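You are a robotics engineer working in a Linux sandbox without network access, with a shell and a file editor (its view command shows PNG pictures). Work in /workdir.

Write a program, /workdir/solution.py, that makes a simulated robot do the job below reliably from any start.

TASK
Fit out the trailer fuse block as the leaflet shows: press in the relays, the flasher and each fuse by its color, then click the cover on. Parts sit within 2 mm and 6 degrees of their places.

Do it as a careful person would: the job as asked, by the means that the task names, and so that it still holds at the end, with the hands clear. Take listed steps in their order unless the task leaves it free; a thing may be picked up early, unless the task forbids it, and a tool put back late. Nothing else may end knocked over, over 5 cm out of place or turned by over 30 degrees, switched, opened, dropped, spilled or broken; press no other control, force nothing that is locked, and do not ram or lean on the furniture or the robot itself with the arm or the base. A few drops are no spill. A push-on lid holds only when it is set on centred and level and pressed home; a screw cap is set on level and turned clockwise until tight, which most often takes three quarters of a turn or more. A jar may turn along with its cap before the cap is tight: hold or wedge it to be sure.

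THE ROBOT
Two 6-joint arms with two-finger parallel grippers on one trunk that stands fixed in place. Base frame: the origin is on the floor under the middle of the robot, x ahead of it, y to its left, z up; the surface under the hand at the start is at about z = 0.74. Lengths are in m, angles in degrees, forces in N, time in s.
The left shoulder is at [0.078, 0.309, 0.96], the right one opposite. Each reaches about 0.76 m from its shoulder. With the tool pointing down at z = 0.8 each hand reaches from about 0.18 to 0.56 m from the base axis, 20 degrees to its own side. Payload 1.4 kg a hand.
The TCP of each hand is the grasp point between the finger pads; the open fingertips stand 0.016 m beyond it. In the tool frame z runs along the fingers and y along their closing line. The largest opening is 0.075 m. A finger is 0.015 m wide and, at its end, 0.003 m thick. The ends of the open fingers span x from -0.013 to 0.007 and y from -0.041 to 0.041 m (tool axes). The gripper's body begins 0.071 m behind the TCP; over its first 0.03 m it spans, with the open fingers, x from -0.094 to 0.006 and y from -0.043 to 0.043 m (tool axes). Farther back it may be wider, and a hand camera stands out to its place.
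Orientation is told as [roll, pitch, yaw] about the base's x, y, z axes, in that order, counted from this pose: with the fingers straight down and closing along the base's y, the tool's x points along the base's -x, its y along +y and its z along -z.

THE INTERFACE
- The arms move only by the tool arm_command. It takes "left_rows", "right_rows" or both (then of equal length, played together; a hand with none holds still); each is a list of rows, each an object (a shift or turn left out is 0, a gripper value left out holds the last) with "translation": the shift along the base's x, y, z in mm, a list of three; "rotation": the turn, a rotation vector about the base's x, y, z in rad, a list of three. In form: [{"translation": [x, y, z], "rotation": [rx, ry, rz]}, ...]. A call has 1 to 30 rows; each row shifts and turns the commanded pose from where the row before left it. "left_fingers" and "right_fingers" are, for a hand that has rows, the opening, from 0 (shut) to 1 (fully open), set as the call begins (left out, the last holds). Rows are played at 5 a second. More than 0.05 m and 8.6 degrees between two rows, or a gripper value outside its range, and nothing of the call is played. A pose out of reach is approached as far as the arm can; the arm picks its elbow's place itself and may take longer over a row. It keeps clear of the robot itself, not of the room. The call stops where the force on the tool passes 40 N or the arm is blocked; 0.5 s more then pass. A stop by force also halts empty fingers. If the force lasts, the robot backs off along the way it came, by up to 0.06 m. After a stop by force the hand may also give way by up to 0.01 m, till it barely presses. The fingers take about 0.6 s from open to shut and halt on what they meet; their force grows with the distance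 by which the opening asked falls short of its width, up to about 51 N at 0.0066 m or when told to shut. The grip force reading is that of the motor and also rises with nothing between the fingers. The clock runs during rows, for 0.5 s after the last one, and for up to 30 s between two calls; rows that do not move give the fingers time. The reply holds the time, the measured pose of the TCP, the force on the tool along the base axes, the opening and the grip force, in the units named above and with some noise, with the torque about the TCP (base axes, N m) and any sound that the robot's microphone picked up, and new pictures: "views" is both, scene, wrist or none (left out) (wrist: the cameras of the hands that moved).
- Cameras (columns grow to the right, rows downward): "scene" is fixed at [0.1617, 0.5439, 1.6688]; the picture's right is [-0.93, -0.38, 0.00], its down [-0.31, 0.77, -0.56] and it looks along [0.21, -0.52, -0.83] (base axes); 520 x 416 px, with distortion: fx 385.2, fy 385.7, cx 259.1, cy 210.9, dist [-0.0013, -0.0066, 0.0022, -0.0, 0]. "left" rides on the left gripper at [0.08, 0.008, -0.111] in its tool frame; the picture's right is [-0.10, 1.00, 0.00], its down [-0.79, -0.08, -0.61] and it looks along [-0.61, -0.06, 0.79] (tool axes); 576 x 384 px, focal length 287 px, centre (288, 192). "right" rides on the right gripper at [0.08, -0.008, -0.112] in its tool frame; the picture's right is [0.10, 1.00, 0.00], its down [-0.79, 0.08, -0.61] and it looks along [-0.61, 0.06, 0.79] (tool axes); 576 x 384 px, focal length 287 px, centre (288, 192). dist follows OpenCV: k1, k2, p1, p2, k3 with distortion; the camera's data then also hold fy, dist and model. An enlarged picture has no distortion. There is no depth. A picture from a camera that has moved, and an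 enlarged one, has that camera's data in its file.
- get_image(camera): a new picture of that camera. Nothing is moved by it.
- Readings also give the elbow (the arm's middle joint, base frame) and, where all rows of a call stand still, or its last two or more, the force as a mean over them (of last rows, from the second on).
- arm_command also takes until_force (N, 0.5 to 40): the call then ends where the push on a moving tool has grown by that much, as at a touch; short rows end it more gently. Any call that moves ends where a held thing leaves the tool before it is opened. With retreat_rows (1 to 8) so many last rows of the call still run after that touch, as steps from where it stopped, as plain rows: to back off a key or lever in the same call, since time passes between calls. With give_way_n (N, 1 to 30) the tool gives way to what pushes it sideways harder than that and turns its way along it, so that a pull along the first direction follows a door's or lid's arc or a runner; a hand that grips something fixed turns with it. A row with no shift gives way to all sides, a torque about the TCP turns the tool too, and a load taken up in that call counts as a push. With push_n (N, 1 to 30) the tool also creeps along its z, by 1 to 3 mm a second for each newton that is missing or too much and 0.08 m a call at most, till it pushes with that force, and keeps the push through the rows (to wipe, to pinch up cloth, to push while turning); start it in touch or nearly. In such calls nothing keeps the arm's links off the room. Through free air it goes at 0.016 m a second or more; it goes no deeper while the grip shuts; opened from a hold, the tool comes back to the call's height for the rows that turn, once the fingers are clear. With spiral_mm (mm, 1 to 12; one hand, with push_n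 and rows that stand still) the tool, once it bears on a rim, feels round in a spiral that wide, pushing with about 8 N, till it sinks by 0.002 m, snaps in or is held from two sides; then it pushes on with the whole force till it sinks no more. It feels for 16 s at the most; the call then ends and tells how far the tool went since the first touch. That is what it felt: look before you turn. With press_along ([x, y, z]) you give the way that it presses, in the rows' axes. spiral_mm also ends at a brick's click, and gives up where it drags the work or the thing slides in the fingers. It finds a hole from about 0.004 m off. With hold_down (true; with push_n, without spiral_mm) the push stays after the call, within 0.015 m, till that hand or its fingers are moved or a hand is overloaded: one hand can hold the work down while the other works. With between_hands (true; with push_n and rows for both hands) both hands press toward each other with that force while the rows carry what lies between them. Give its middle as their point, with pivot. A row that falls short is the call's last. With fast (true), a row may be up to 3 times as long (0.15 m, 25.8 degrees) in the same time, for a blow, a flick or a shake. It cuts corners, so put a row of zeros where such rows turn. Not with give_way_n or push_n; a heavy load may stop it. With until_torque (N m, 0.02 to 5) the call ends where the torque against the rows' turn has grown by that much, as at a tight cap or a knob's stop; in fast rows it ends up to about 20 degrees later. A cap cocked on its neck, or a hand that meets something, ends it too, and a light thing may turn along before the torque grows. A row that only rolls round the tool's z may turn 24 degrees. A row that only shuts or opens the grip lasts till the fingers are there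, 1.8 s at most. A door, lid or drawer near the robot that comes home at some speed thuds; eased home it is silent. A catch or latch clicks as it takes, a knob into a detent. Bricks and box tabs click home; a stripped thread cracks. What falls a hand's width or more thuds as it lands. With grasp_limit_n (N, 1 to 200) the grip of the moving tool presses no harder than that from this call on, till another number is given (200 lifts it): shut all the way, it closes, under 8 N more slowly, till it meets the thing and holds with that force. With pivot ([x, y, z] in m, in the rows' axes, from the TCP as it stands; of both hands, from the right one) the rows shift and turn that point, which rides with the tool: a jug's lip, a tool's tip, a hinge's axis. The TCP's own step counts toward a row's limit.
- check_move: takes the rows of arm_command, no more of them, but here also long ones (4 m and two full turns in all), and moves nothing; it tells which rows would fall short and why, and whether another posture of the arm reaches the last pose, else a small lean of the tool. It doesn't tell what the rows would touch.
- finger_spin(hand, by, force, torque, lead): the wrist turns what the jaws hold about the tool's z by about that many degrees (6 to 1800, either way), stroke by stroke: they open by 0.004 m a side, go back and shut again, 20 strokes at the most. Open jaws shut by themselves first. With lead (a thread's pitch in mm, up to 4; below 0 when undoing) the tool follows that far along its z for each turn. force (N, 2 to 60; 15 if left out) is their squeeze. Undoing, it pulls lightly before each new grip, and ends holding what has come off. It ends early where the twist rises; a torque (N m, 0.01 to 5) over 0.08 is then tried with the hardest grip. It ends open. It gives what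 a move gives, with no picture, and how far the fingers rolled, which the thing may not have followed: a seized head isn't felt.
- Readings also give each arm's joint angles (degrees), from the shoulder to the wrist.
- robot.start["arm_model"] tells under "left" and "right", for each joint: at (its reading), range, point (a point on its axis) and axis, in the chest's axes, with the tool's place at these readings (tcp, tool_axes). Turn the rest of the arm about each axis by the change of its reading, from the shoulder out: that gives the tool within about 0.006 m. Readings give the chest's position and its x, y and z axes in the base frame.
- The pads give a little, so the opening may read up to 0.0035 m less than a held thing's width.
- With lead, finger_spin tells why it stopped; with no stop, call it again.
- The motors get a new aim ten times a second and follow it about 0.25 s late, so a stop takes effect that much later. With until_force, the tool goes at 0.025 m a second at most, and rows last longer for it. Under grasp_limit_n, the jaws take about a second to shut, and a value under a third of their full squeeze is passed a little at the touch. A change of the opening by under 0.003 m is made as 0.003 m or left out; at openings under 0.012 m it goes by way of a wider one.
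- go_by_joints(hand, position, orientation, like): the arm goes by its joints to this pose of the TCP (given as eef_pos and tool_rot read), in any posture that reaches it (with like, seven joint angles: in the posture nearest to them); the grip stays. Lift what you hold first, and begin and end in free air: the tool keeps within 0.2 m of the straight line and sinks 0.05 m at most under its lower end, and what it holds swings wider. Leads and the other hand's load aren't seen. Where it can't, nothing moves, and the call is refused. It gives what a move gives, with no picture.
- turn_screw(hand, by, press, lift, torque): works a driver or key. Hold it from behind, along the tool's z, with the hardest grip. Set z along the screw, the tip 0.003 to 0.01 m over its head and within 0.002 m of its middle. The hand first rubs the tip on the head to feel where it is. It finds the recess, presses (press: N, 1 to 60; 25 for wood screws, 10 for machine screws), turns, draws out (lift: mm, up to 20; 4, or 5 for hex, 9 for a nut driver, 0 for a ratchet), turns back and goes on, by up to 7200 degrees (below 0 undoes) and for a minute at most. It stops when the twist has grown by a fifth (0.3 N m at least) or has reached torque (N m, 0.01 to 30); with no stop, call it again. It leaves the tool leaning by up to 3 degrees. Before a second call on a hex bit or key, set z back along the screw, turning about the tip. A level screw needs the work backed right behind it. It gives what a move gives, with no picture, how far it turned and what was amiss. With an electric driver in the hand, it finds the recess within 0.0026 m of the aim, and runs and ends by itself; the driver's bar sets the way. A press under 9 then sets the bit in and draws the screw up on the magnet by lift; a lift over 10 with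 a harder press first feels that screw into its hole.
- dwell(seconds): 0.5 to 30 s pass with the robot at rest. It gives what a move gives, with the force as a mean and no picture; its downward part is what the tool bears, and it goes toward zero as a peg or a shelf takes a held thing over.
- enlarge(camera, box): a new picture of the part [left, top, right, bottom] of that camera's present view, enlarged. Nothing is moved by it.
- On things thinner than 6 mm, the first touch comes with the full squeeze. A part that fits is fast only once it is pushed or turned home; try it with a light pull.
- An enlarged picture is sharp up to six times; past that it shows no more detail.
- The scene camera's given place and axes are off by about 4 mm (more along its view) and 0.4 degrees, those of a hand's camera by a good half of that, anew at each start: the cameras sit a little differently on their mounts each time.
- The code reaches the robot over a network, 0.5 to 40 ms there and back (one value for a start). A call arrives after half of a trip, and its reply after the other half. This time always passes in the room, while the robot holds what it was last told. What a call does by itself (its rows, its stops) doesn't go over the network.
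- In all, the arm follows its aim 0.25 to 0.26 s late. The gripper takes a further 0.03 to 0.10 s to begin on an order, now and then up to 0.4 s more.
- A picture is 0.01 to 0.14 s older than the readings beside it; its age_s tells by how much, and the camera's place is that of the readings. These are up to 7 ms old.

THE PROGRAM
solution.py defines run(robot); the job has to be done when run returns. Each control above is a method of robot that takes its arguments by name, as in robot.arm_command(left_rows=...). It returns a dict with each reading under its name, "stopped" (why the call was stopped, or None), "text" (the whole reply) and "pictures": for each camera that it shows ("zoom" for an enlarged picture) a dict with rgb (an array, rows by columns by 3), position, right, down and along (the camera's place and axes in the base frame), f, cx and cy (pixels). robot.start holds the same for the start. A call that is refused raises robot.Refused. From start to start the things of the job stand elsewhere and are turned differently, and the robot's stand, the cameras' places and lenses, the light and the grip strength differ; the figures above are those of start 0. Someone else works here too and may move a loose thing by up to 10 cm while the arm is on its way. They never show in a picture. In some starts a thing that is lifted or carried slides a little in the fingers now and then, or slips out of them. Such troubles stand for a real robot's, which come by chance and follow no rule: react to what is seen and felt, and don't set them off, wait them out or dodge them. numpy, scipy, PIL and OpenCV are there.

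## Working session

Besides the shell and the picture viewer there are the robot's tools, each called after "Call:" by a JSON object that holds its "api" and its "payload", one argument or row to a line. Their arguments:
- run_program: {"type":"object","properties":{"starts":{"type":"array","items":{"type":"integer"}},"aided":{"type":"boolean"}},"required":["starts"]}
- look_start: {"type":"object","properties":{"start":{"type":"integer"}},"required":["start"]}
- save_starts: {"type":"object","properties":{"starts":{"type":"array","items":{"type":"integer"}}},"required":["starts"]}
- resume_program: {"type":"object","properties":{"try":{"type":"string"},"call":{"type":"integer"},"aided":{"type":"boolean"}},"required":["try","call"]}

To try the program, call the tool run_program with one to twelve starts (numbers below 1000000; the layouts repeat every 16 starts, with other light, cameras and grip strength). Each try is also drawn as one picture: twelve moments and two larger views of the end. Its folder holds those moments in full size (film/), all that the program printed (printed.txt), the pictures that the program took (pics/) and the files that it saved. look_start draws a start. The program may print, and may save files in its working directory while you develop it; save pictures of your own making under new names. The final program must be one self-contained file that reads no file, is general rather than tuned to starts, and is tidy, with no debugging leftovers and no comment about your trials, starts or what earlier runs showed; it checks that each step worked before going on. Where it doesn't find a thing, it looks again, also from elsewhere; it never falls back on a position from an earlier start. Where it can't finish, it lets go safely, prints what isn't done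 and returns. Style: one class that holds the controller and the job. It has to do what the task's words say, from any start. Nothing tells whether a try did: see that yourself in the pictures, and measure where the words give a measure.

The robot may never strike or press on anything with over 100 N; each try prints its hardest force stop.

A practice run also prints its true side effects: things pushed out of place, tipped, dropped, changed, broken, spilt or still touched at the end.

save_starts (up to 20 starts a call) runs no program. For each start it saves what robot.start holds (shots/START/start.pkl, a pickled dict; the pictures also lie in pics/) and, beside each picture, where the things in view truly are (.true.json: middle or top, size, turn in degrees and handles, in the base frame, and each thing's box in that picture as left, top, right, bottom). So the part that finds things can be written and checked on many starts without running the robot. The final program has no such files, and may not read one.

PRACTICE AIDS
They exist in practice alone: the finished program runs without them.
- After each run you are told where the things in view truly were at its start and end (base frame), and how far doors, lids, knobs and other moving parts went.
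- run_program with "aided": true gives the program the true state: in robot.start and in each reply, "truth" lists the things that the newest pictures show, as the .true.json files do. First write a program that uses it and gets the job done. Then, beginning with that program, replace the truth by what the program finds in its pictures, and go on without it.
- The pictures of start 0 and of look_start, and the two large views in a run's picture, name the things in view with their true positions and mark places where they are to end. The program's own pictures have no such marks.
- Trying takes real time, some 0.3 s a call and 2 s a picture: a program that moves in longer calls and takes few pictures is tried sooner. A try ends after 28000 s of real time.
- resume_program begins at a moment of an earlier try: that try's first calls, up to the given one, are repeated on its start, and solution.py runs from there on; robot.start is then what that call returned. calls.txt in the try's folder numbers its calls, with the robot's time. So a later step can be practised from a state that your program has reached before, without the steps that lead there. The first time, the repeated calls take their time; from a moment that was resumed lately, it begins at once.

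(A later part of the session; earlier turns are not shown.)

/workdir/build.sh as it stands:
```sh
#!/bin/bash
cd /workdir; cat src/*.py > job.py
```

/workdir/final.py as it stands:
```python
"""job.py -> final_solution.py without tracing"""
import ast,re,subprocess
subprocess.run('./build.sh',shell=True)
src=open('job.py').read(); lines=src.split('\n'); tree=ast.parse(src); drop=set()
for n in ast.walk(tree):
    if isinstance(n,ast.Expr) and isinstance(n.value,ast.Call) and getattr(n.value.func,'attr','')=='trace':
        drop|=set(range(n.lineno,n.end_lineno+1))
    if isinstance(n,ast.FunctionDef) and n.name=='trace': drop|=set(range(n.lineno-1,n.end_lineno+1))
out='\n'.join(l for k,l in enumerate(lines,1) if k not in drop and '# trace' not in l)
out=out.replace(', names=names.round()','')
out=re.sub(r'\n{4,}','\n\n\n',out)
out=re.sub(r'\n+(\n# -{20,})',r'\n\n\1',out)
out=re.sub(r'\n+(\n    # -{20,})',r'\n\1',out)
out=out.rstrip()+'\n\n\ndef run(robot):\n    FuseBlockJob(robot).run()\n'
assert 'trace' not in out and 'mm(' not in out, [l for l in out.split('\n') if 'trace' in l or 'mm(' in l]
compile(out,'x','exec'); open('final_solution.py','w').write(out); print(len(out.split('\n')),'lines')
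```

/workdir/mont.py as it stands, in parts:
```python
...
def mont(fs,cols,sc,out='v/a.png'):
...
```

```bash
cd /workdir && awk -F'[# ]' '$2>=660 && $2<=760' runs/061_start160/trace.txt | cut -c1-170 | head -70; cat t51.py | head -30
```

```text
#661 t716.8 marks 1 (131, 16) 133
#661 t716.8 seat [0.3, 1.0, -0.8, -0.0, 0.2, 0.1]
#662 t716.8 hold right (np.float64(0.44), [-1.2, 0.1, 16.3, -0.3, 0.1, -0.3]) (np.float64(0.49), [-2.2, 0.3, 18.1, -0.6, -1.5, -0.4])
#663 t717.7   nudge right [-0.4   0.97  0.   -0.99 -0.21 -0.33] left [-0.01 -0.31 -0.21 -0.32 -0.06 -0.15] lag [-0.66  0.95  1.61 -1.91 -0.92 -1.07]
#664 t718.4   nudge right [ 0.6   0.13  1.22 -2.72  1.29 -0.23] left [ 0.08 -0.14  0.06 -0.58  0.46  0.08] lag [ 0.62  0.98  1.63 -2.29  1.15 -0.91]
#665 t719.1   nudge right [-0.13  0.96 -0.42 -0.54 -0.07 -0.11] left [ 0.03  0.02 -0.13  0.33 -0.48  0.07] lag [-0.63  1.08 -0.87 -1.65  0.73 -0.89]
#665 t719.1   pins 0.014 [ 0.9 -1.9 14.1]
#666 t719.1 marks 1 (122, 12) 127
#666 t719.1 seat [0.8, -1.6, 0.4, -0.1, -0.0, -0.2]
#667 t719.9   nudge right [ 0.04  0.55  0.38 -0.93  0.02  0.04] left [ 0.13  0.15 -0.1   0.11 -0.    0.26] lag [-0.53  1.23  1.49 -1.72  0.7  -0.67]
#667 t719.9   pins 0.009 [ 0.4 -1.3  9.8]
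#668 t720.6   nudge right [ 0.19  0.54  0.42 -0.95  0.1   0.16] left [ 0.04 -0.15  0.03 -0.13 -0.09 -0.01] lag [ 0.61  1.    1.57 -1.92  0.84  1.05]
#668 t720.6   pins 0.005 [-0.8 -0.7  3.8]
#669 t720.6 marks 1 (115, 10) 122
#669 t720.6 seat [-0.3, 1.1, -0.5, 0.1, -0.1, 0.0]
#670 t721.4   nudge right [ 0.25  0.4  -0.05 -0.34  0.13  0.21] left [-0.02  0.06 -0.4   0.5   0.03 -0.02] lag [ 0.57  1.14  1.21 -1.35  0.92  1.04]
#670 t721.4   pins 0.002 [-0.4  0.2  1.2]
#671 t722.1   nudge right [-0.04  0.34  0.05 -0.39 -0.02 -0.04] left [-0.07 -0.01  0.09 -0.24 -0.02 -0.11] lag [ 0.55  1.1   1.25 -1.86  0.91  0.96]
#671 t722.1   pins -0.001 [-0.5  0.5 -1. ]
#672 t722.8   nudge right [-0.08  0.46  0.08 -0.54 -0.04 -0.07] left [-0.07  0.45 -0.01 -0.51 -0.23 -0.31] lag [-0.71  1.56  1.53 -2.13  0.72  0.72]
#672 t722.8   pins -0.004 [-0.9 -0.1 -1.5]
#673 t723.7 push 4 0.0 [-0.5  0.2  7.9] 0.0081 False
#674 t724.6 push 7 0.0 [ 0.1 -0.3 11.3] 0.0081 False
#675 t724.6 marks 1 (112, 7) 115
#675 t724.6 seat [-1.5, -0.2, -1.9, 0.0, 0.1, 0.1]
#676 t724.6 hold right (np.float64(0.54), [-1.1, 0.2, 16.2, -0.3, 0.1, -0.3]) (np.float64(0.55), [-2.1, 0.2, 18.0, -0.6, -1.3, -0.1])
#676 t724.6 entered? [-0.7  0.9 -1.4]
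#679 t727.0 hold right (np.float64(0.33), [-0.9, 0.1, 16.6, -0.3, 0.7, -0.2]) (np.float64(0.43), [-2.1, 0.3, 18.7, -0.6, -0.7, -0.7])
#680 t728.0   nudge right [-0.22 -0.16  1.54 -1.39 -0.12 -0.18] left [-0.12  0.16 -0.18 -0.47 -0.04 -0.16] lag [-0.76 -1.75  1.37 -2.1  -0.98 -1.1 ]
#680 t728.0   pins 0.014 [-3.1  0.6 13.3]
#681 t728.0 marks 1 (115, 11) 122
#681 t728.0 seat [1.6, 0.1, 3.3, 0.0, 0.1, -0.0]
#682 t728.8   nudge right [-0.16  0.96 -1.25  0.28 -0.08 -0.13] left [ 0.01  0.28 -0.25  0.47  0.03 -0.05] lag [-0.69  1.38 -1.03  1.09 -0.88 -1.08]
#682 t728.8   pins 0.009 [ 1.2  0.3 10.7]
#683 t729.5   nudge right [-0.01  0.46  0.81 -1.27 -0.01 -0.01] left [-0.05 -0.1  -0.04 -0.31 -0.07 -0.02] lag [-0.72  1.13  1.42 -2.15 -0.94 -1.08]
#683 t729.5   pins 0.005 [-2.  -0.1  3.4]
#684 t729.5 marks 1 (114, 5) 122
#684 t729.5 seat [-0.9, -0.2, -2.0, -0.1, -0.1, -0.0]
#685 t730.2   nudge right [-0.04  0.62 -0.08 -0.55 -0.02 -0.03] left [ 0.06 -0.16  0.04  0.13  0.11  0.04] lag [-0.62  1.03 -0.86 -1.84 -0.81 -0.99]
#685 t730.2   pins 0.002 [ 0.4 -0.1  1.2]
#686 t731.0   nudge right [ 0.02  0.21  0.26 -0.47  0.01  0.02] left [ 0.03 -0.08  0.12  0.32  0.04 -0.01] lag [-0.62  1.04  1.55 -1.59 -0.79 -1.02]
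#686 t731.0   pins -0.001 [ 2.   0.2 -0.4]
#687 t731.7   nudge right [ 0.01  0.09  0.85 -0.94  0.    0.01] left [-0.    0.06  0.65 -0.71 -0.    0.05] lag [-0.63  1.18  2.08 -2.63 -0.79 -0.98]
#687 t731.7   pins -0.004 [ 1.6  0.2 -1.3]
#688 t732.6 push 4 0.0 [-1.3 -0.3 11. ] 0.0081 False
#689 t733.5 push 7 0.0 [-2.3 -0.4 11.4] 0.0081 False
#690 t733.5 marks 1 (112, 7) 114
#690 t733.5 seat [-0.4, -0.8, -1.1, 0.1, 0.0, -0.1]
#691 t733.5 hold right (np.float64(0.57), [-0.8, -0.1, 16.2, 0.2, -0.2, -0.1]) (np.float64(0.56), [-1.5, 0.1, 17.5, 0.2, -1.4, -0.5])
#691 t733.5 entered? [ 1.2  0.1 -1.8]
#694 t735.9 hold right (np.float64(0.44), [-0.9, 0.2, 16.7, -0.2, 0.7, -0.3]) (np.float64(0.51), [-1.8, 0.3, 18.2, -0.3, -0.1, -0.6])
#695 t736.9   nudge right [ 0.   -0.09  1.63 -1.54  0.    0.  ] left [-0.04 -0.05  0.38 -0.57  0.04  0.03] lag [ 0.01 -1.89  1.82 -2.49 -0.02  0.01]
#695 t736.9   pins 0.014 [-0.2  0.4 14.7]
#696 t736.9 marks 1 (114, 12) 122
#696 t736.9 seat [1.4, 0.6, 3.1, -0.1, 0.1, 0.1]
#697 t737.8   nudge right [-0.01  0.6  -0.25 -0.35 -0.01 -0.01] left [-0.09 -0.05  0.32  0.47 -0.01 -0.01] lag [-0.07  1.07 -0.56 -1.7  -0.02  0.01]
#697 t737.8   pins 0.009 [ 4.1  1.3 11.3]
#698 t738.5   nudge right [-0.1  -0.01  1.74 -1.73 -0.06 -0.09] left [-0.06 -0.18 -0.3   0.19 -0.11 -0.02] lag [-0.75  0.89  1.31 -1.78 -0.08 -1.06]
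#698 t738.5   pins 0.005 [-1.8 -0.2  2.3]
#699 t738.5 marks 1 (114, 7) 120
#699 t738.5 seat [-0.9, -0.0, -1.5, -0.0, -0.2, -0.0]
#700 t739.2   nudge right [ 0.    0.39 -0.13 -0.26  0.    0.  ] left [ 0.18 -0.19  0.14  0.14  0.01  0.08] lag [-0.58  0.9  -0.59 -1.74 -0.07 -0.98]
#700 t739.2   pins 0.002 [ 1.2 -1.3  1.6]
#701 t739.9   nudge right [ 0.21  0.15  0.48 -0.61  0.12  0.18] left [-0.08 -0.04 -0.01  0.15  0.   -0.1 ] lag [ 0.5   0.97  1.45 -1.66  0.9   0.95]
#701 t739.9   pins -0.001 [ 0.4  0.8 -1.1]
#702 t740.6   nudge right [-0.11  0.29  0.35 -0.65 -0.06 -0.09] left [-0.17  0.29  0.18 -0.53 -0.21 -0.07] lag [-0.88  1.3   1.64 -2.35  0.74 -1.23]
#702 t740.6   pins -0.004 [-0.3  0.6 -1.8]
#703 t741.6 push 4 0.0 [-1.4  0.2  8. ] 0.0081 False
#704 t742.5 push 7 0.0 [-0.9  0.2 10.9] 0.0081 False
#705 t742.5 marks 1 (113, 7) 115
# t51.py RUN lo hi : believed vs true middle of the fitted part at each view
from dbg import *
V=load('runs/'+sys.argv[1]+'/views.pkl')
for v in V:
    f=getattr(v,'fit',None)
    if f and v.who in sys.argv[4:] and int(sys.argv[2])<=v.call<=int(sys.argv[3]) and v.shape is not FILLING:
        c=at(f.pose,(v.shape.corners.max(0)+v.shape.corners.min(0))/2)
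        ts=[t for t in v.truth if 'leaflet' not in t['name']]
        if not ts: continue
        t=min(ts,key=lambda t:np.linalg.norm(np.array(t['centre'])-c))
        d=(c-np.array(t['centre']))*1000
        ray=unit(c-v.camera[:3,3])
        print(v.call,v.hand[0],v.who,t['name'][:5],'r%.2f'%f.rating,'true',t['centre'],'err',d.round(1),'along %.1f'%(d@ray),'ray',ray.round(2),'q',v.motors.round(0))
```

```bash
cd /workdir && export OMP_NUM_THREADS=1; python3 t51.py 061_start160 655 850 check_hold | cut -c1-130; cat t38.py | head -20; python3 t38.py 061_start160 fuse 672 692 | tail -12 | cut -c1-200
```

```text
658 r check_hold maxi  r0.55 true [0.488, 0.11, 0.831] err [-3.3  2.4  2.7] along -1.0 ray [ 0.68  0.72 -0.17] q [ 33.  49.  89. -
662 r check_hold maxi  r0.44 true [0.525, -0.245, 0.828] err [-1.   1.6 -2.2] along 0.2 ray [ 0.89  0.08 -0.45] q [  8.  27. 106. 
676 r check_hold maxi  r0.54 true [0.527, -0.246, 0.794] err [-2.5  0.7 -4.4] along -0.2 ray [ 0.89  0.06 -0.45] q [  9.  32. 108.
679 r check_hold maxi  r0.43 true [0.528, -0.246, 0.811] err [ 0.5  1.8 -1.2] along 1.1 ray [ 0.9   0.06 -0.44] q [  9.  30. 106. 
691 r check_hold maxi  r0.57 true [0.527, -0.247, 0.794] err [-0.5 -0.  -4.6] along 1.6 ray [ 0.89  0.06 -0.45] q [  8.  32. 108. 
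694 r check_hold maxi  r0.44 true [0.529, -0.247, 0.812] err [-0.7  0.4 -1.3] along -0.0 ray [ 0.9   0.06 -0.44] q [  8.  29. 106.
706 r check_hold maxi  r0.44 true [0.525, -0.247, 0.794] err [-1.5  1.2 -4.2] along 0.5 ray [ 0.9   0.06 -0.44] q [  9.  31. 110. 
709 r check_hold maxi  r0.45 true [0.526, -0.247, 0.81] err [-1.6  1.7  0.1] along -1.4 ray [ 0.9   0.07 -0.44] q [  9.  29. 108. 
721 r check_hold maxi  r0.55 true [0.53, -0.248, 0.795] err [-0.2  1.5 -4.8] along 1.9 ray [ 0.9   0.04 -0.43] q [  9.  32. 109.  
724 r check_hold maxi  r0.48 true [0.531, -0.248, 0.81] err [-0.5  2.  -0.6] along -0.1 ray [ 0.9   0.04 -0.43] q [  9.  30. 107. 
736 r check_hold maxi  r0.55 true [0.526, -0.248, 0.794] err [-1.6  0.9 -4.4] along 0.5 ray [ 0.9   0.04 -0.43] q [  9.  31. 110. 
739 r check_hold maxi  r0.49 true [0.526, -0.248, 0.811] err [-1.3  0.8 -0.4] along -1.0 ray [ 0.9   0.04 -0.43] q [  9.  29. 108.
751 r check_hold maxi  r0.47 true [0.532, -0.247, 0.795] err [-2.5  1.7 -3.6] along -0.7 ray [ 0.91  0.05 -0.41] q [  8.  31. 110.
754 r check_hold maxi  r0.47 true [0.532, -0.247, 0.81] err [-1.2  2.4 -0.2] along -0.9 ray [ 0.91  0.05 -0.41] q [  8.  29. 108. 
755 r check_hold maxi  r0.46 true [0.531, -0.247, 0.81] err [-0.1  2.4 -0.1] along 0.1 ray [ 0.91  0.05 -0.41] q [  8.  29. 108.  
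758 r check_hold maxi  r0.59 true [0.528, -0.248, 0.831] err [-1.1  1.1 -2. ] along -0.1 ray [ 0.91  0.05 -0.41] q [  8.  26. 108.
772 r check_hold maxi  r0.55 true [0.528, -0.247, 0.795] err [-1.6  1.6 -4.2] along 0.4 ray [ 0.9   0.03 -0.43] q [  9.  31. 109. 
775 r check_hold maxi  r0.47 true [0.527, -0.247, 0.81] err [-1.3  0.8 -0.8] along -0.8 ray [ 0.9   0.03 -0.43] q [  9.  29. 108. 
787 r check_hold maxi  r0.46 true [0.528, -0.247, 0.795] err [-2.7  0.3 -4.5] along -0.6 ray [ 0.9   0.02 -0.43] q [  9.  31. 109.
790 r check_hold maxi  r0.49 true [0.528, -0.247, 0.809] err [-1.8  0.5 -0.2] along -1.5 ray [ 0.91  0.02 -0.42] q [  9.  29. 108.
802 r check_hold maxi  r0.51 true [0.527, -0.247, 0.794] err [-3.3  0.6 -3.4] along -1.5 ray [ 0.9   0.02 -0.44] q [  9.  31. 109.
805 r check_hold maxi  r0.45 true [0.527, -0.247, 0.809] err [-2.6  0.4  0.5] along -2.5 ray [ 0.9   0.02 -0.43] q [  9.  29. 107.
817 r check_hold maxi  r0.52 true [0.535, -0.248, 0.795] err [-4.   2.3 -3.3] along -2.3 ray [ 0.91  0.03 -0.4 ] q [  9.  32. 110.
820 r check_hold maxi  r0.49 true [0.535, -0.248, 0.81] err [-1.5  1.6 -0.8] along -1.1 ray [ 0.92  0.03 -0.4 ] q [  9.  30. 108. 
832 r check_hold maxi  r0.58 true [0.527, -0.248, 0.794] err [-2.9  1.3 -3.6] along -1.0 ray [ 0.9   0.03 -0.44] q [  8.  31. 109.
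835 r check_hold maxi  r0.43 true [0.526, -0.248, 0.81] err [-2.6  0.2  0.2] along -2.4 ray [ 0.9   0.03 -0.44] q [  8.  29. 108. 
847 r check_hold maxi  r0.55 true [0.533, -0.247, 0.795] err [-3.6  1.1 -3.4] along -1.8 ray [ 0.9   0.03 -0.44] q [  8.  32. 108.
850 r check_hold maxi  r0.51 true [0.532, -0.247, 0.809] err [ 1.2  0.9 -0.9] along 1.5 ray [ 0.9   0.03 -0.43] q [  8.  30. 106. 
# t38.py RUN name lo hi : truth of a part at each view
from dbg import *
V=load('runs/'+sys.argv[1]+'/views.pkl'); last=None
for v in V:
    if int(sys.argv[3])<=v.call<=int(sys.argv[4]):
        x=[(t['centre'],t['yaw'],t['tilt']) for t in v.truth if sys.argv[2] in t['name']]
        if len(sys.argv)>5: x=[a for a in x if np.linalg.norm(np.array(a[0])-v.tool[:3,3])<.07]
        if x!=last: print(v.call,v.who,x)
        last=x
675 sight_seat [([0.527, -0.145, 0.781], -90.0, 0), ([0.527, -0.179, 0.781], 90.0, 0), ([0.527, -0.213, 0.781], 90.0, 0), ([0.527, -0.246, 0.794], 89.0, 14), ([0.527, -0.281, 0.781], 90.0, 1), ([0.527
679 check_hold [([0.527, -0.145, 0.781], -90.0, 0), ([0.527, -0.179, 0.781], 90.0, 0), ([0.527, -0.213, 0.781], 90.0, 0), ([0.528, -0.246, 0.811], 89.0, 14), ([0.527, -0.281, 0.781], 90.0, 1), ([0.527
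681 sight_seat [([0.527, -0.145, 0.781], -90.0, 0), ([0.527, -0.179, 0.781], 90.0, 0), ([0.527, -0.213, 0.781], 90.0, 0), ([0.521, -0.247, 0.806], 89.0, 14), ([0.527, -0.281, 0.781], 90.0, 1), ([0.527
684 sight_seat [([0.527, -0.145, 0.781], -90.0, 0), ([0.527, -0.179, 0.781], 90.0, 0), ([0.527, -0.213, 0.781], 90.0, 0), ([0.524, -0.248, 0.8], 89.0, 14), ([0.527, -0.281, 0.781], 90.0, 1), ([0.527, 
690 sight_seat [([0.527, -0.145, 0.781], -90.0, 0), ([0.527, -0.179, 0.781], 90.0, 0), ([0.527, -0.213, 0.781], 90.0, 0), ([0.527, -0.247, 0.794], 89.0, 14), ([0.527, -0.281, 0.781], 90.0, 1), ([0.527
```

```bash
cd /workdir && python3 final.py && python3 lint.py; awk 'length>120' final_solution.py | wc -l; grep -n "#" final_solution.py | grep -v "# -----" | cut -c1-170; sed -n 1,40p final_solution.py; grep -n "^class\|open(\|truth\|pickle" final_solution.py
```

```text
2272 lines
unused def __init__
['FuseBlockJob']
0
94:FRICTION = np.array([0.5, 0.3, 0.55, 0.9, 0.8, 0.7])       # degrees by which a joint trails its aim
95:DRAG = np.array([0, 0.1, 0.12, 0.45, 0.45, 0.45])          # and more degrees per N m of weight
96:STIFFNESS = np.array([80, 80, 80, 10, 10, 10.0])           # N m / rad
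97:PLAY = np.array([0.12, 0, 0, 0.2, 0.2, 0.2])               # usual degrees of backlash, to each side
98:SAG = np.array([0, 0.05, 0.07, 0.35, 0.35, 0])             # degrees per N m of weight
218:# Its frame lies in the middle of its top: x from the labels to the relays, y to the left.
391:CLUTTER = box(shift(z=0.04) @ TABLE.pose, 2 * TABLE.half)       # as high as the parts that haven't been noticed
453:# A part's frame is the block's when it is seated, with its origin in the middle of the body's underside.
979:TIP = np.array([-0.0007, 0, 0.016])         # the middle between the fingers' ends, in the tool's frame
1083:FUSE_SLOTS = ("yellow", "green", "red", "orange", "blue", "purple")     # from left to right
1084:CONVINCING = 0.33                                                       # the rating from which a fit is believed
1085:BLOCKED = 0.008                                                         # a hand so far short has met something
1086:STAGING = 9                                                             # the cost of setting a part down on its way
1087:PUSHES = ((10, 0), (13, 0), (16, 0), (19, 0), (19, 4), (19, -8), (22, 11), (22, -14), (25, 7))      # N, degrees
1088:TRIES = ((0, 0), (0, 0), (1.2, 0), (-1.2, 0), (2.4, 0), (-2.4, 0))      # mm aside and degrees round the seat's axis
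1090:ROCKING = (7, 12, 4, -4, -12, -12, -4, 4, 12, 12, 4, -4, -12, -12, -4, 0, 0)     # degrees
1306:            self.send(hand, [self.arms[hand].motors] * 2, opening)      # the robot reckons with the present opening
1678:        costs += 14 * np.maximum(self.block[0, 3] - 0.09 - poses[:, 0, 3], 0)       # near the edge, a slip is a loss
"""Fits out the trailer fuse block: relays, flasher, six fuses and the cover."""
import contextlib
import itertools
from types import SimpleNamespace

import cv2
import numpy as np
from scipy.ndimage import gaussian_filter1d
from scipy.optimize import least_squares
from scipy.spatial import ConvexHull
from scipy.spatial.distance import cdist
from scipy.spatial.transform import Rotation

MM = 0.001
HANDS = ("left", "right")
SIDE = {"left": -1, "right": 1}
TABLE_Z = 0.74


# ---------------------------------------------------------------- poses

def rot(vector):
    return cv2.Rodrigues(np.asarray(vector, float))[0]


def rotvec(matrix):
    return Rotation.from_matrix(matrix).as_rotvec()


def pose(rotation=None, position=(0, 0, 0)):
    out = np.eye(4)
    out[:3, 3] = position
    if rotation is not None:
        out[:3, :3] = rotation
    return out


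def shift(x=0.0, y=0.0, z=0.0):
    return pose(None, (x, y, z))

1117:class FuseBlockJob:
```

```bash
cd /workdir && cp final_solution.py final_062.py && cp final_solution.py solution.py
```

```text
(no output)
```

Call:
{"api": "run_program", "payload": {
  "starts": [207,208,209,210]
}}

```text
start 207: the program ran to its end; ended at 1151 s after 1087 calls; force stops 0; side effects: none; picture: runs/062_start207/film.png
truly, at the start (base frame, m): maxi fuse middle [0.387, -0.044, 0.744], turned 60.0 degrees; maxi fuse middle [0.412, 0.079, 0.744], turned -82.0 degrees; maxi fuse middle [0.406, -0.218, 0.744], turned -45.0 degrees; maxi fuse middle [0.516, -0.024, 0.744], turned 94.0 degrees; maxi fuse middle [0.506, 0.133, 0.744], turned 178.0 degrees; maxi fuse middle [0.512, -0.133, 0.744], turned 62.0 degrees; cube relay middle [0.555, 0.157, 0.754], turned 95.0 degrees; cube relay middle [0.585, 0.035, 0.765], turned -90.0 degrees; flasher can middle [0.475, -0.208, 0.755], turned -124.0 degrees; fuse cover middle [0.544, -0.516, 0.776], turned 154.0 degrees
truly, at the end (base frame, m): maxi fuse middle [0.577, -0.145, 0.781], turned 90.0 degrees; maxi fuse middle [0.577, -0.179, 0.781], turned -90.0 degrees; maxi fuse middle [0.577, -0.213, 0.781], turned 90.0 degrees; maxi fuse middle [0.577, -0.247, 0.781], turned 90.0 degrees; maxi fuse middle [0.578, -0.281, 0.781], turned 90.0 degrees; maxi fuse middle [0.577, -0.315, 0.781], turned 90.0 degrees; cube relay middle [0.625, -0.165, 0.784], turned -89.0 degrees; cube relay middle [0.624, -0.295, 0.784], turned -90.0 degrees; flasher can middle [0.625, -0.23, 0.786], turned 89.0 degrees; fuse cover middle [0.6, -0.23, 0.8], turned -90.0 degrees
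purple fuse: the grasp missed
orange fuse: the grasp missed
orange fuse: the grasp missed
orange fuse: the grasp missed
orange fuse: the grasp missed
orange fuse: the grasp missed
orange fuse: the grasp missed
All parts are pressed in and the cover is on.

start 208: the program ran to its end; ended at 803 s after 783 calls; force stops 0; side effects: none; picture: runs/062_start208/film.png
truly, at the start (base frame, m): maxi fuse middle [0.415, -0.009, 0.763], turned -90.0 degrees; maxi fuse middle [0.48, 0.136, 0.744], turned -150.0 degrees; maxi fuse middle [0.337, -0.203, 0.744], turned 54.0 degrees; maxi fuse middle [0.366, -0.085, 0.744], turned -177.0 degrees; maxi fuse middle [0.356, 0.002, 0.744], turned -105.0 degrees; maxi fuse middle [0.415, -0.047, 0.763], turned -90.0 degrees; cube relay middle [0.573, 0.213, 0.754], turned -8.0 degrees; cube relay middle [0.535, 0.035, 0.765], turned -90.0 degrees; flasher can middle [0.621, -0.041, 0.755], turned -15.0 degrees; fuse cover middle [0.516, -0.555, 0.776], turned 70.0 degrees
truly, at the end (base frame, m): maxi fuse middle [0.527, -0.145, 0.781], turned -90.0 degrees; maxi fuse middle [0.527, -0.179, 0.781], turned 90.0 degrees; maxi fuse middle [0.527, -0.213, 0.781], turned 90.0 degrees; maxi fuse middle [0.527, -0.247, 0.781], turned 90.0 degrees; maxi fuse middle [0.527, -0.281, 0.781], turned 90.0 degrees; maxi fuse middle [0.527, -0.315, 0.781], turned -90.0 degrees; cube relay middle [0.575, -0.165, 0.783], turned -90.0 degrees; cube relay middle [0.575, -0.295, 0.784], turned -90.0 degrees; flasher can middle [0.575, -0.23, 0.786], turned 88.0 degrees; fuse cover middle [0.55, -0.23, 0.8], turned 90.0 degrees
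left relay: the right hand didn't get to the meeting
flasher: the grasp missed
All parts are pressed in and the cover is on.

start 209: the program ran to its end; ended at 840 s after 796 calls; force stops 0; side effects: none; picture: runs/062_start209/film.png
truly, at the start (base frame, m): maxi fuse middle [0.302, 0.05, 0.744], turned -1.0 degrees; maxi fuse middle [0.301, 0.257, 0.744], turned 139.0 degrees; maxi fuse middle [0.365, 0.015, 0.763], turned -90.0 degrees; maxi fuse middle [0.285, 0.099, 0.744], turned -92.0 degrees; maxi fuse middle [0.316, 0.175, 0.744], turned -117.0 degrees; maxi fuse middle [0.311, -0.094, 0.744], turned -51.0 degrees; cube relay middle [0.529, 0.234, 0.754], turned 81.0 degrees; cube relay middle [0.415, 0.151, 0.754], turned 93.0 degrees; flasher can middle [0.389, -0.244, 0.755], turned -121.0 degrees; fuse cover middle [0.438, -0.386, 0.776], turned 10.0 degrees; fuse leaflet middle [0.703, 0.113, 0.873], turned -99.0 degrees
truly, at the end (base frame, m): maxi fuse middle [0.477, -0.045, 0.781], turned 90.0 degrees; maxi fuse middle [0.477, -0.079, 0.781], turned 90.0 degrees; maxi fuse middle [0.477, -0.113, 0.781], turned -90.0 degrees; maxi fuse middle [0.477, -0.147, 0.781], turned 90.0 degrees; maxi fuse middle [0.477, -0.181, 0.781], turned 90.0 degrees; maxi fuse middle [0.477, -0.215, 0.781], turned 90.0 degrees; cube relay middle [0.525, -0.065, 0.784], turned -90.0 degrees; cube relay middle [0.525, -0.195, 0.784], turned -89.0 degrees; flasher can middle [0.525, -0.13, 0.786], turned -89.0 degrees; fuse cover middle [0.5, -0.13, 0.8], turned 90.0 degrees
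purple fuse: the grasp missed
purple fuse: it isn't where it was seen
All parts are pressed in and the cover is on.

start 210: the program ran to its end; ended at 1021 s after 920 calls; force stops 0; side effects: none; picture: runs/062_start210/film.png
truly, at the start (base frame, m): maxi fuse middle [0.355, 0.156, 0.744], turned -69.0 degrees; maxi fuse middle [0.543, 0.328, 0.744], turned 21.0 degrees; maxi fuse middle [0.462, -0.057, 0.744], turned -60.0 degrees; maxi fuse middle [0.469, 0.188, 0.744], turned 67.0 degrees; maxi fuse middle [0.435, 0.325, 0.744], turned -9.0 degrees; maxi fuse middle [0.44, 0.015, 0.744], turned 151.0 degrees; cube relay middle [0.486, 0.245, 0.754], turned 149.0 degrees; cube relay middle [0.535, 0.185, 0.765], turned -90.0 degrees; flasher can middle [0.353, 0.084, 0.755], turned -111.0 degrees; fuse cover middle [0.478, -0.345, 0.776], turned -45.0 degrees
truly, at the end (base frame, m): maxi fuse middle [0.527, 0.005, 0.781], turned 90.0 degrees; maxi fuse middle [0.527, -0.029, 0.781], turned 90.0 degrees; maxi fuse middle [0.527, -0.063, 0.781], turned 90.0 degrees; maxi fuse middle [0.527, -0.097, 0.781], turned 90.0 degrees; maxi fuse middle [0.527, -0.131, 0.781], turned 90.0 degrees; maxi fuse middle [0.527, -0.165, 0.781], turned 90.0 degrees; cube relay middle [0.575, -0.015, 0.784], turned -89.0 degrees; cube relay middle [0.575, -0.145, 0.784], turned -89.0 degrees; flasher can middle [0.575, -0.08, 0.786], turned 92.0 degrees; fuse cover middle [0.55, -0.08, 0.8], turned -90.0 degrees
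blue fuse: it isn't where it was seen
blue fuse: it slipped out of the fingers
blue fuse: it slipped out of the fingers
cover: the way to the block is barred
cover: it slipped out of the fingers
All parts are pressed in and the cover is on.
```

View /workdir/runs/062_start210/film.png

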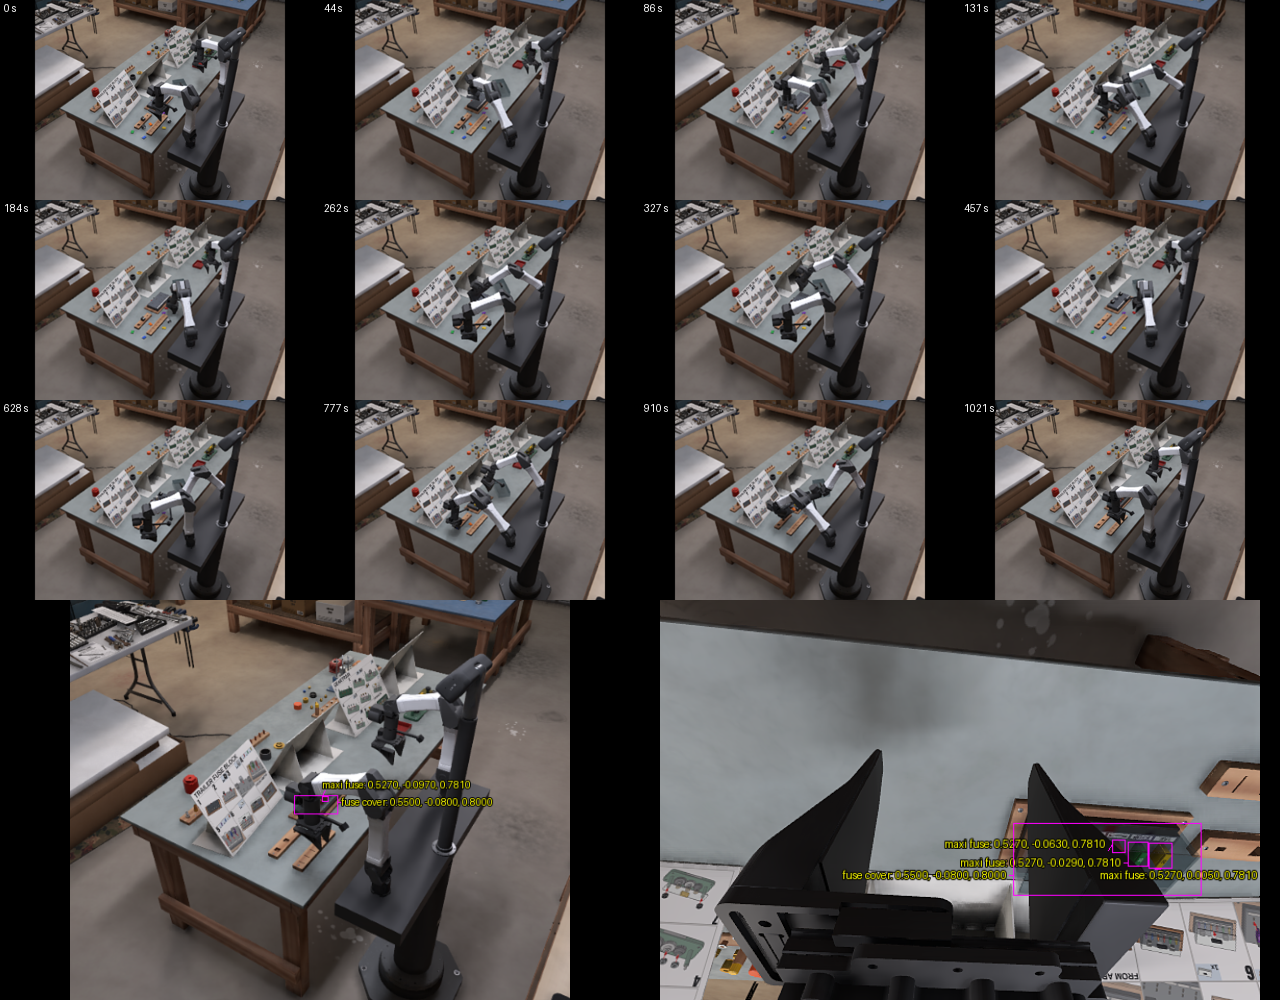

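```bash
cd /workdir; ls runs/062_start207 runs/062_start207/pics | head -20; ls runs/062_start207/pics | wc -l; sed -n 800,815p runs/062_start207/calls.txt | cut -c1-200
```

```text
runs/062_start207:
calls.txt
film
film.png
pics
printed.txt
solution.py

runs/062_start207/pics:
000_left.json
000_left.png
000_right.json
000_right.png
000_scene.json
000_scene.png
006_zoom.json
006_zoom.png
008_right.json
008_right.png
009_right.json
640
800 863.3 s arm_command
801 864.1 s arm_command
802 864.8 s arm_command
803 865.7 s arm_command
804 866.6 s arm_command
805 866.6 s enlarge
806 866.7 s enlarge
807 867.7 s arm_command
808 869.0 s arm_command
809 869.0 s enlarge
810 869.9 s arm_command
811 869.9 s enlarge
812 870.6 s arm_command
813 871.4 s arm_command
814 871.4 s enlarge
815 872.1 s arm_command
```

```bash
cd /workdir && cat mont.py | head -20; ls runs/062_start207/pics/*.png | sed 's/.*\///;s/.png//' | sort -n | tail -95 | tr '\n' ' '; cat runs/062_start207/pics/006_zoom.json | head -c 600
```

```text
import cv2,numpy as np,glob,sys
# mont.py rundir cols scale idx...
def mont(fs,cols,sc,out='v/a.png'):
    ims=[]
    for f in fs:
        im=cv2.imread(f) if isinstance(f,str) else f
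        if sc!=1: im=cv2.resize(im,None,fx=sc,fy=sc,interpolation=cv2.INTER_AREA if sc<1 else cv2.INTER_CUBIC)
        im=im.copy()
        if isinstance(f,str): cv2.putText(im,f.split('/')[-1][:-4],(4,14),0,.45,(0,255,255),1)
        ims.append(im)
    H=max(i.shape[0] for i in ims);W=max(i.shape[1] for i in ims)
    rows=(len(ims)+cols-1)//cols
    o=np.zeros((H*rows,W*cols,3),np.uint8)
    for k,i in enumerate(ims): o[k//cols*H:k//cols*H+i.shape[0],k%cols*W:k%cols*W+i.shape[1]]=i
    cv2.imwrite(out,o)
if __name__=='__main__':
    d=sorted(glob.glob(f'runs/{sys.argv[1]}*'))[-1]
    fs=[f for f in sorted(glob.glob(d+'/pics/*.png')) if '000_' not in f]
    if len(sys.argv)>4: fs=[fs[int(i)] for i in sys.argv[4:]]
    print(len(fs)); mont(fs,int(sys.argv[2]),float(sys.argv[3]))
816_zoom 818_zoom 822_zoom 824_zoom 827_zoom 838_zoom 841_zoom 842_zoom 846_zoom 849_zoom 855_zoom 856_zoom 859_zoom 861_zoom 864_zoom 867_zoom 870_zoom 873_zoom 876_zoom 882_zoom 883_zoom 887_zoom 889_zoom 892_zoom 898_zoom 899_zoom 908_zoom 909_zoom 911_zoom 913_zoom 920_zoom 922_zoom 926_zoom 928_zoom 933_zoom 935_zoom 939_zoom 941_zoom 945_zoom 947_zoom 951_right 953_left 955_right 957_left 959_right 961_right 963_right 965_left 967_right 970_right 972_left 974_zoom 976_left 977_zoom 979_left 981_left 983_right 986_right 987_zoom 990_zoom 992_zoom 996_zoom 1004_zoom 1007_zoom 1010_zoom 1012_zoom 1015_zoom 1026_zoom 1029_zoom 1030_zoom 1034_zoom 1037_zoom 1043_zoom 1044_zoom 1053_zoom 1054_zoom 1056_right 1058_right 1061_right 1072_right 1074_right 1087_right 1089_right 1092_right 1103_right 1105_zoom 1106_right 1113_zoom 1116_zoom 1119_zoom 1122_zoom 1128_zoom 1129_right 1139_zoom 1140_right {"position": [0.2829, -0.189, 1.0383], "right": [-0.09, 0.9955, -0.0302], "down": [0.5176, 0.0727, 0.8525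], "along": [0.8509, 0.0611, -0.5219], "f": 401.7, "cx": 288.7, "cy": 269.1, "age_s": 0.035}
```

```bash
cd /workdir && python3 - <<'E'
from mont import mont
d='runs/062_start207/pics/'
mont([d+f'{k}_zoom.png' for k in (887,889,892,898,899,908,909,911,913,920,922,926,928,933,935,939,941,945,947,974,977,987,990,992)],6,.42)
E
```

```text
(no output)
```

View /workdir/v/a.png

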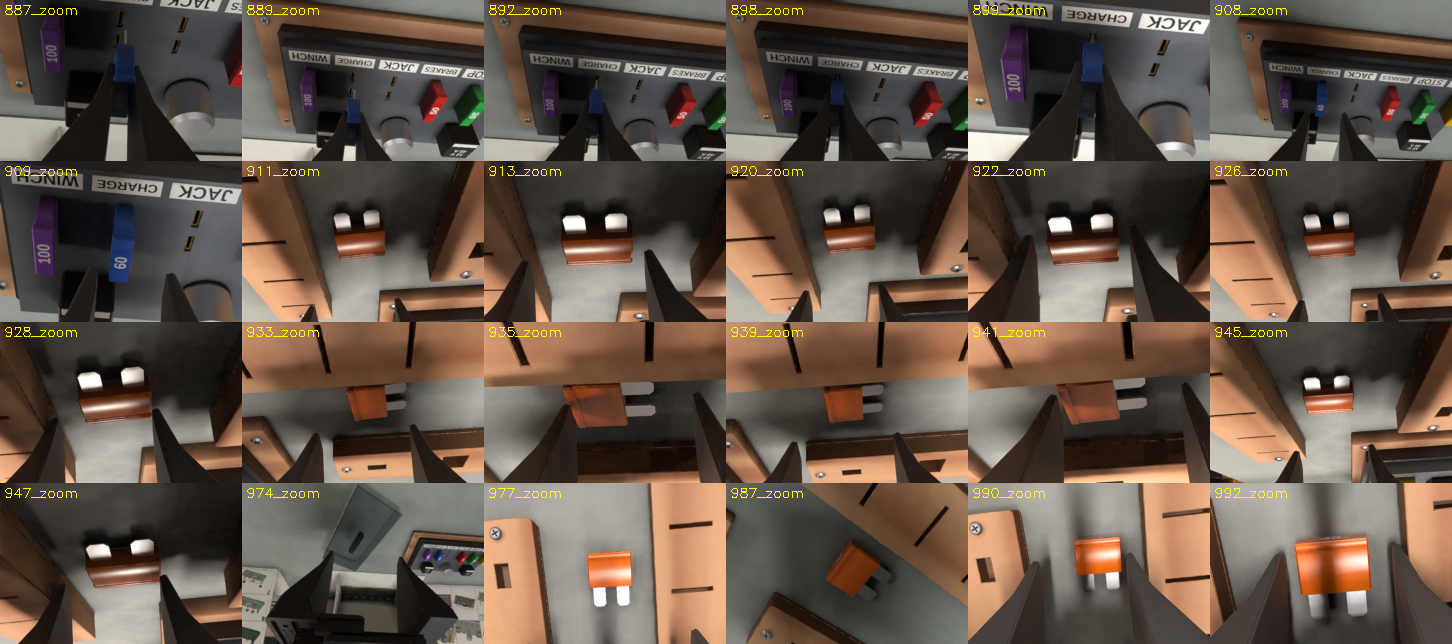

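```bash
cd /workdir && export OMP_NUM_THREADS=1 && grep -n "def look" -A32 src/m_core.py | head -60; cat src/e_fit.py | sed -n 1,113p
```

```text
96:    def look(self, hand, point=None, zoom=1.0):
97-        """A picture from a hand's camera, enlarged about a point if zoom is over 1."""
98-        arm, other = self.arms[hand], self.arms[OTHER[hand]]
99-        for _ in range(4):
100-            before = arm.motors
101-            if zoom > 1:
102-                wide = SimpleNamespace(camera=self.tool(hand) @ arm.mount, f=FOCAL, centre=PICTURE / 2)
103-                size = (PICTURE / zoom).astype(int)
104-                corner = np.clip(project(wide, point) - size / 2, 0, PICTURE - size).astype(int)
105-                reply = self.robot.enlarge(camera=hand, box=[int(v) for v in (*corner, *(corner + size))])
106-            else:
107-                reply = self.robot.get_image(camera=hand)
108-            picture = self.note(reply)["pictures"]["zoom" if zoom > 1 else hand]
109-            if abs(arm.motors - before).max() < 0.5:
110-                break
111-            self.trace("still moving", (arm.motors - before).round(2))
112-        tools = {h: self.tool(h) for h in HANDS}
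113-        if other.load and not arm.load:
114-            tools[OTHER[hand]] = other.load.pose @ inv(other.held)
115-        screens = [(tools[h] @ shift(y=side * self.gap(h) / 2), FINGERS[side]) for h in HANDS for side in (-1, 1)]
116-        return SimpleNamespace(hand=hand, tool=tools[hand], camera=tools[hand] @ arm.mount, motors=arm.motors,
117-                               trend=arm.trend, white=arm.white, tops=[], rgb=picture["rgb"], f=picture["f"],
118-                               centre=np.array([picture["cx"], picture["cy"]]) - 0.5,
119-                               screens=screens + [(T, GRIPPER) for T in tools.values()])
120-
121-    # ------------------------------------------------------------ motion
122-
123-    def motors_for(self, hand, links, trend=0.0):
124-        sag, side = give(hand, links, trend)
125-        return links - self.arms[hand].offsets - sag - self.play * side
126-
127-    def lead(self, hand, links, way):
128-        """How far the aims have to be ahead of the joints to keep them turning this way (-1 to 1)."""

# ---------------------------------------------------------------- fitting shapes to pictures

def tones(view):
    """The picture with its darks spread, its colour differences stressed and its grain smoothed."""
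    if not hasattr(view, "tones"):
        root = np.sqrt(cv2.GaussianBlur(view.rgb.astype(np.float32), (0, 0), 0.7) + 8)
        grey = root.mean(2, keepdims=True)
        view.tones = (grey + 1.5 * (root - grey)) / np.float32(np.sqrt(3))
    return view.tones


def edge_maps(view, scale):
    """How clearly an edge runs through each pixel of the shrunk picture, for twelve directions of its normal."""
    kept = vars(view).setdefault("edge_maps", {})
    if scale in kept:
        return kept[scale]
    small = cv2.resize(tones(view), None, fx=scale, fy=scale, interpolation=cv2.INTER_AREA)
    gx, gy = cv2.Scharr(small, -1, 1, 0) / 16, cv2.Scharr(small, -1, 0, 1) / 16
    xx, xy, yy = (gx * gx).sum(2), (gx * gy).sum(2), (gy * gy).sum(2)
    maps = []
    for angle in np.arange(12) * np.pi / 12:
        c, s = np.float32(np.cos(angle)), np.float32(np.sin(angle))
        across = np.maximum(c * c * xx + 2 * c * s * xy + s * s * yy, 0)
        clear = np.sqrt(across / (across + 0.5)) * (across / (xx + yy + 1e-6)) ** 4
        maps.append(cv2.GaussianBlur(clear, (0, 0), 0.8))
    return kept.setdefault(scale, np.array(maps))


def screens_in(view, T):
    """The planes of what may hide things in this view, in the frame of the pose T."""
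    screens = [planes @ inv(place) @ T for place, planes in view.screens]
    for top in view.tops:
        plugged = T[2, 2] > 0.9 and box_distance(top, T[:3, 3]) < 0.008
        sides = np.c_[np.vstack([np.eye(3), -np.eye(3)]), 3 * MM - np.tile(top.half, 2)]
        screens.append(SOCKET if plugged else sides @ top.inverse @ T)
    return screens


def match_outline(view, shape, guesses, reach):
    """Slides each guessed pose's outline over the picture, by up to reach. Gives (score, pose) for each."""
    step = max(0.8 * MM, shape.corners.max() / 45)
    depth = np.linalg.norm(guesses[0][:3, 3] - view.camera[:3, 3])
    scale = min(1.0, 2 ** (round(3 * np.log2(depth / (view.f * step))) / 3))
    span = int(reach * view.f / depth * scale) + 1
    maps = np.pad(edge_maps(view, scale), ((0, 0), (span, span), (span, span)), constant_values=0.15)
    windows = np.lib.stride_tricks.sliding_window_view(maps, (2 * span + 1, 2 * span + 1), axis=(1, 2))
    found = []
    for T in guesses:
        seen = outline(shape, at(inv(T), view.camera[:3, 3]), screens_in(view, T))
        uv = project(view, at(T, seen.points))
        along = project(view, at(T, seen.points + seen.tangents * MM)) - uv
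        way = np.round(np.arctan2(along[:, 0], -along[:, 1]) * 12 / np.pi).astype(int) % 12
        u, v = np.round((uv + 0.5) * scale - 0.5).astype(int).T
        inside = (u >= 0) & (v >= 0) & (u < windows.shape[2]) & (v < windows.shape[1])
        weight = np.linalg.norm(along, axis=1) * depth / view.f / MM
        score = np.tensordot(weight[inside], windows[way[inside], v[inside], u[inside]] - 0.15, 1)
        score /= np.sqrt(weight.sum() + 20)
        row, column = np.unravel_index(score.argmax(), score.shape)
        middle = at(inv(view.camera), T[:3, 3])
        moved = np.r_[np.array([column - span, row - span]) / scale / view.f * middle[2], 0]
        found.append((score.max(), shift(*view.camera[:3, :3] @ moved) @ T))
    return found


def edge_offsets(view, T, seen, reach):
    """For each outline point, how far out along its normal the picture's edge lies, and how clear it is."""
    steps = np.linspace(-1, 1, 41) * (reach + 0.6 * MM)
    probes = (seen.points[:, None, None] + seen.normals[:, None, None] * steps[:, None, None]
              + seen.tangents[:, None, None] * np.array([[-0.5], [0], [0.5]]) * MM)
    uv = project(view, at(T, probes))
    pixel = np.linalg.norm(T[:3, 3] - view.camera[:3, 3]) / view.f
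    width = max(0.8 * pixel, 0.15 * MM, reach / 8) / (steps[1] - steps[0])
    slope = gaussian_filter1d(sample(tones(view), uv).mean(2), width, axis=1, order=1, mode="nearest")
    slope = np.linalg.norm(slope, axis=2) * width * 2.5
    crest = np.zeros_like(slope, bool)
    crest[:, 1:-1] = (slope[:, 1:-1] >= slope[:, :-2]) & (slope[:, 1:-1] > slope[:, 2:])
    clear = crest * slope / (slope + 0.8)
    best = np.clip((clear * np.exp(-0.5 * (steps / reach) ** 2)).argmax(1), 1, 39)
    inside = in_picture(view, uv[:, 20, 1], 3)
    return (steps[0] + peak_place(slope, best) * (steps[1] - steps[0]),
            np.clip(clear[np.arange(len(best)), best] * 2 - 0.25, 0, 1) * inside, inside)


def fit_shape(view, shape, T, doubt, home, reaches):
    """Refines a shape's pose on a picture's edges.

    doubt is the covariance, in the shape's frame, of its way from the expected pose (home)."""
    prior, eye = np.linalg.inv(doubt), view.camera[:3, 3]
    for reach in np.array(reaches) * MM:
        seen = outline(shape, at(inv(T), eye), screens_in(view, T))
        if len(seen.points) < 15:
            return None
        offset, clear, inside = edge_offsets(view, T, seen, reach)
        found = at(T, seen.points + seen.normals * offset[:, None])
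        planes = unit(np.cross(found - eye, seen.tangents @ T[:3, :3].T))
        points, planes, clear = seen.points[inside], planes[inside], clear[inside]
        if len(points) < 15:
            return None
        for k in range(5):
            local = planes @ T[:3, :3]
            miss = ((at(T, points) - eye) * planes).sum(1)
            J = np.c_[local, np.cross(points, local)]
            weight = clear / (1 + (miss / (reach * (0.8 if k < 2 else 0.5))) ** 2) ** 2 / (0.4 * MM) ** 2
            information = J.T @ (J * weight[:, None]) + prior
            T = T @ twist(-np.linalg.solve(information, J.T @ (weight * miss) + prior @ untwist(inv(home) @ T)))
    away = untwist(inv(home) @ T)
    return SimpleNamespace(pose=T, spread=np.linalg.inv(information), strain=away @ prior @ away,
                           hits=clear * np.exp(-0.5 * (miss / (0.4 * reach)) ** 2))


def doubt_of(millimetres, degrees):
    return np.diag(np.r_[np.broadcast_to(millimetres, 3) * MM, np.radians(np.broadcast_to(degrees, 3))] ** 2)
```

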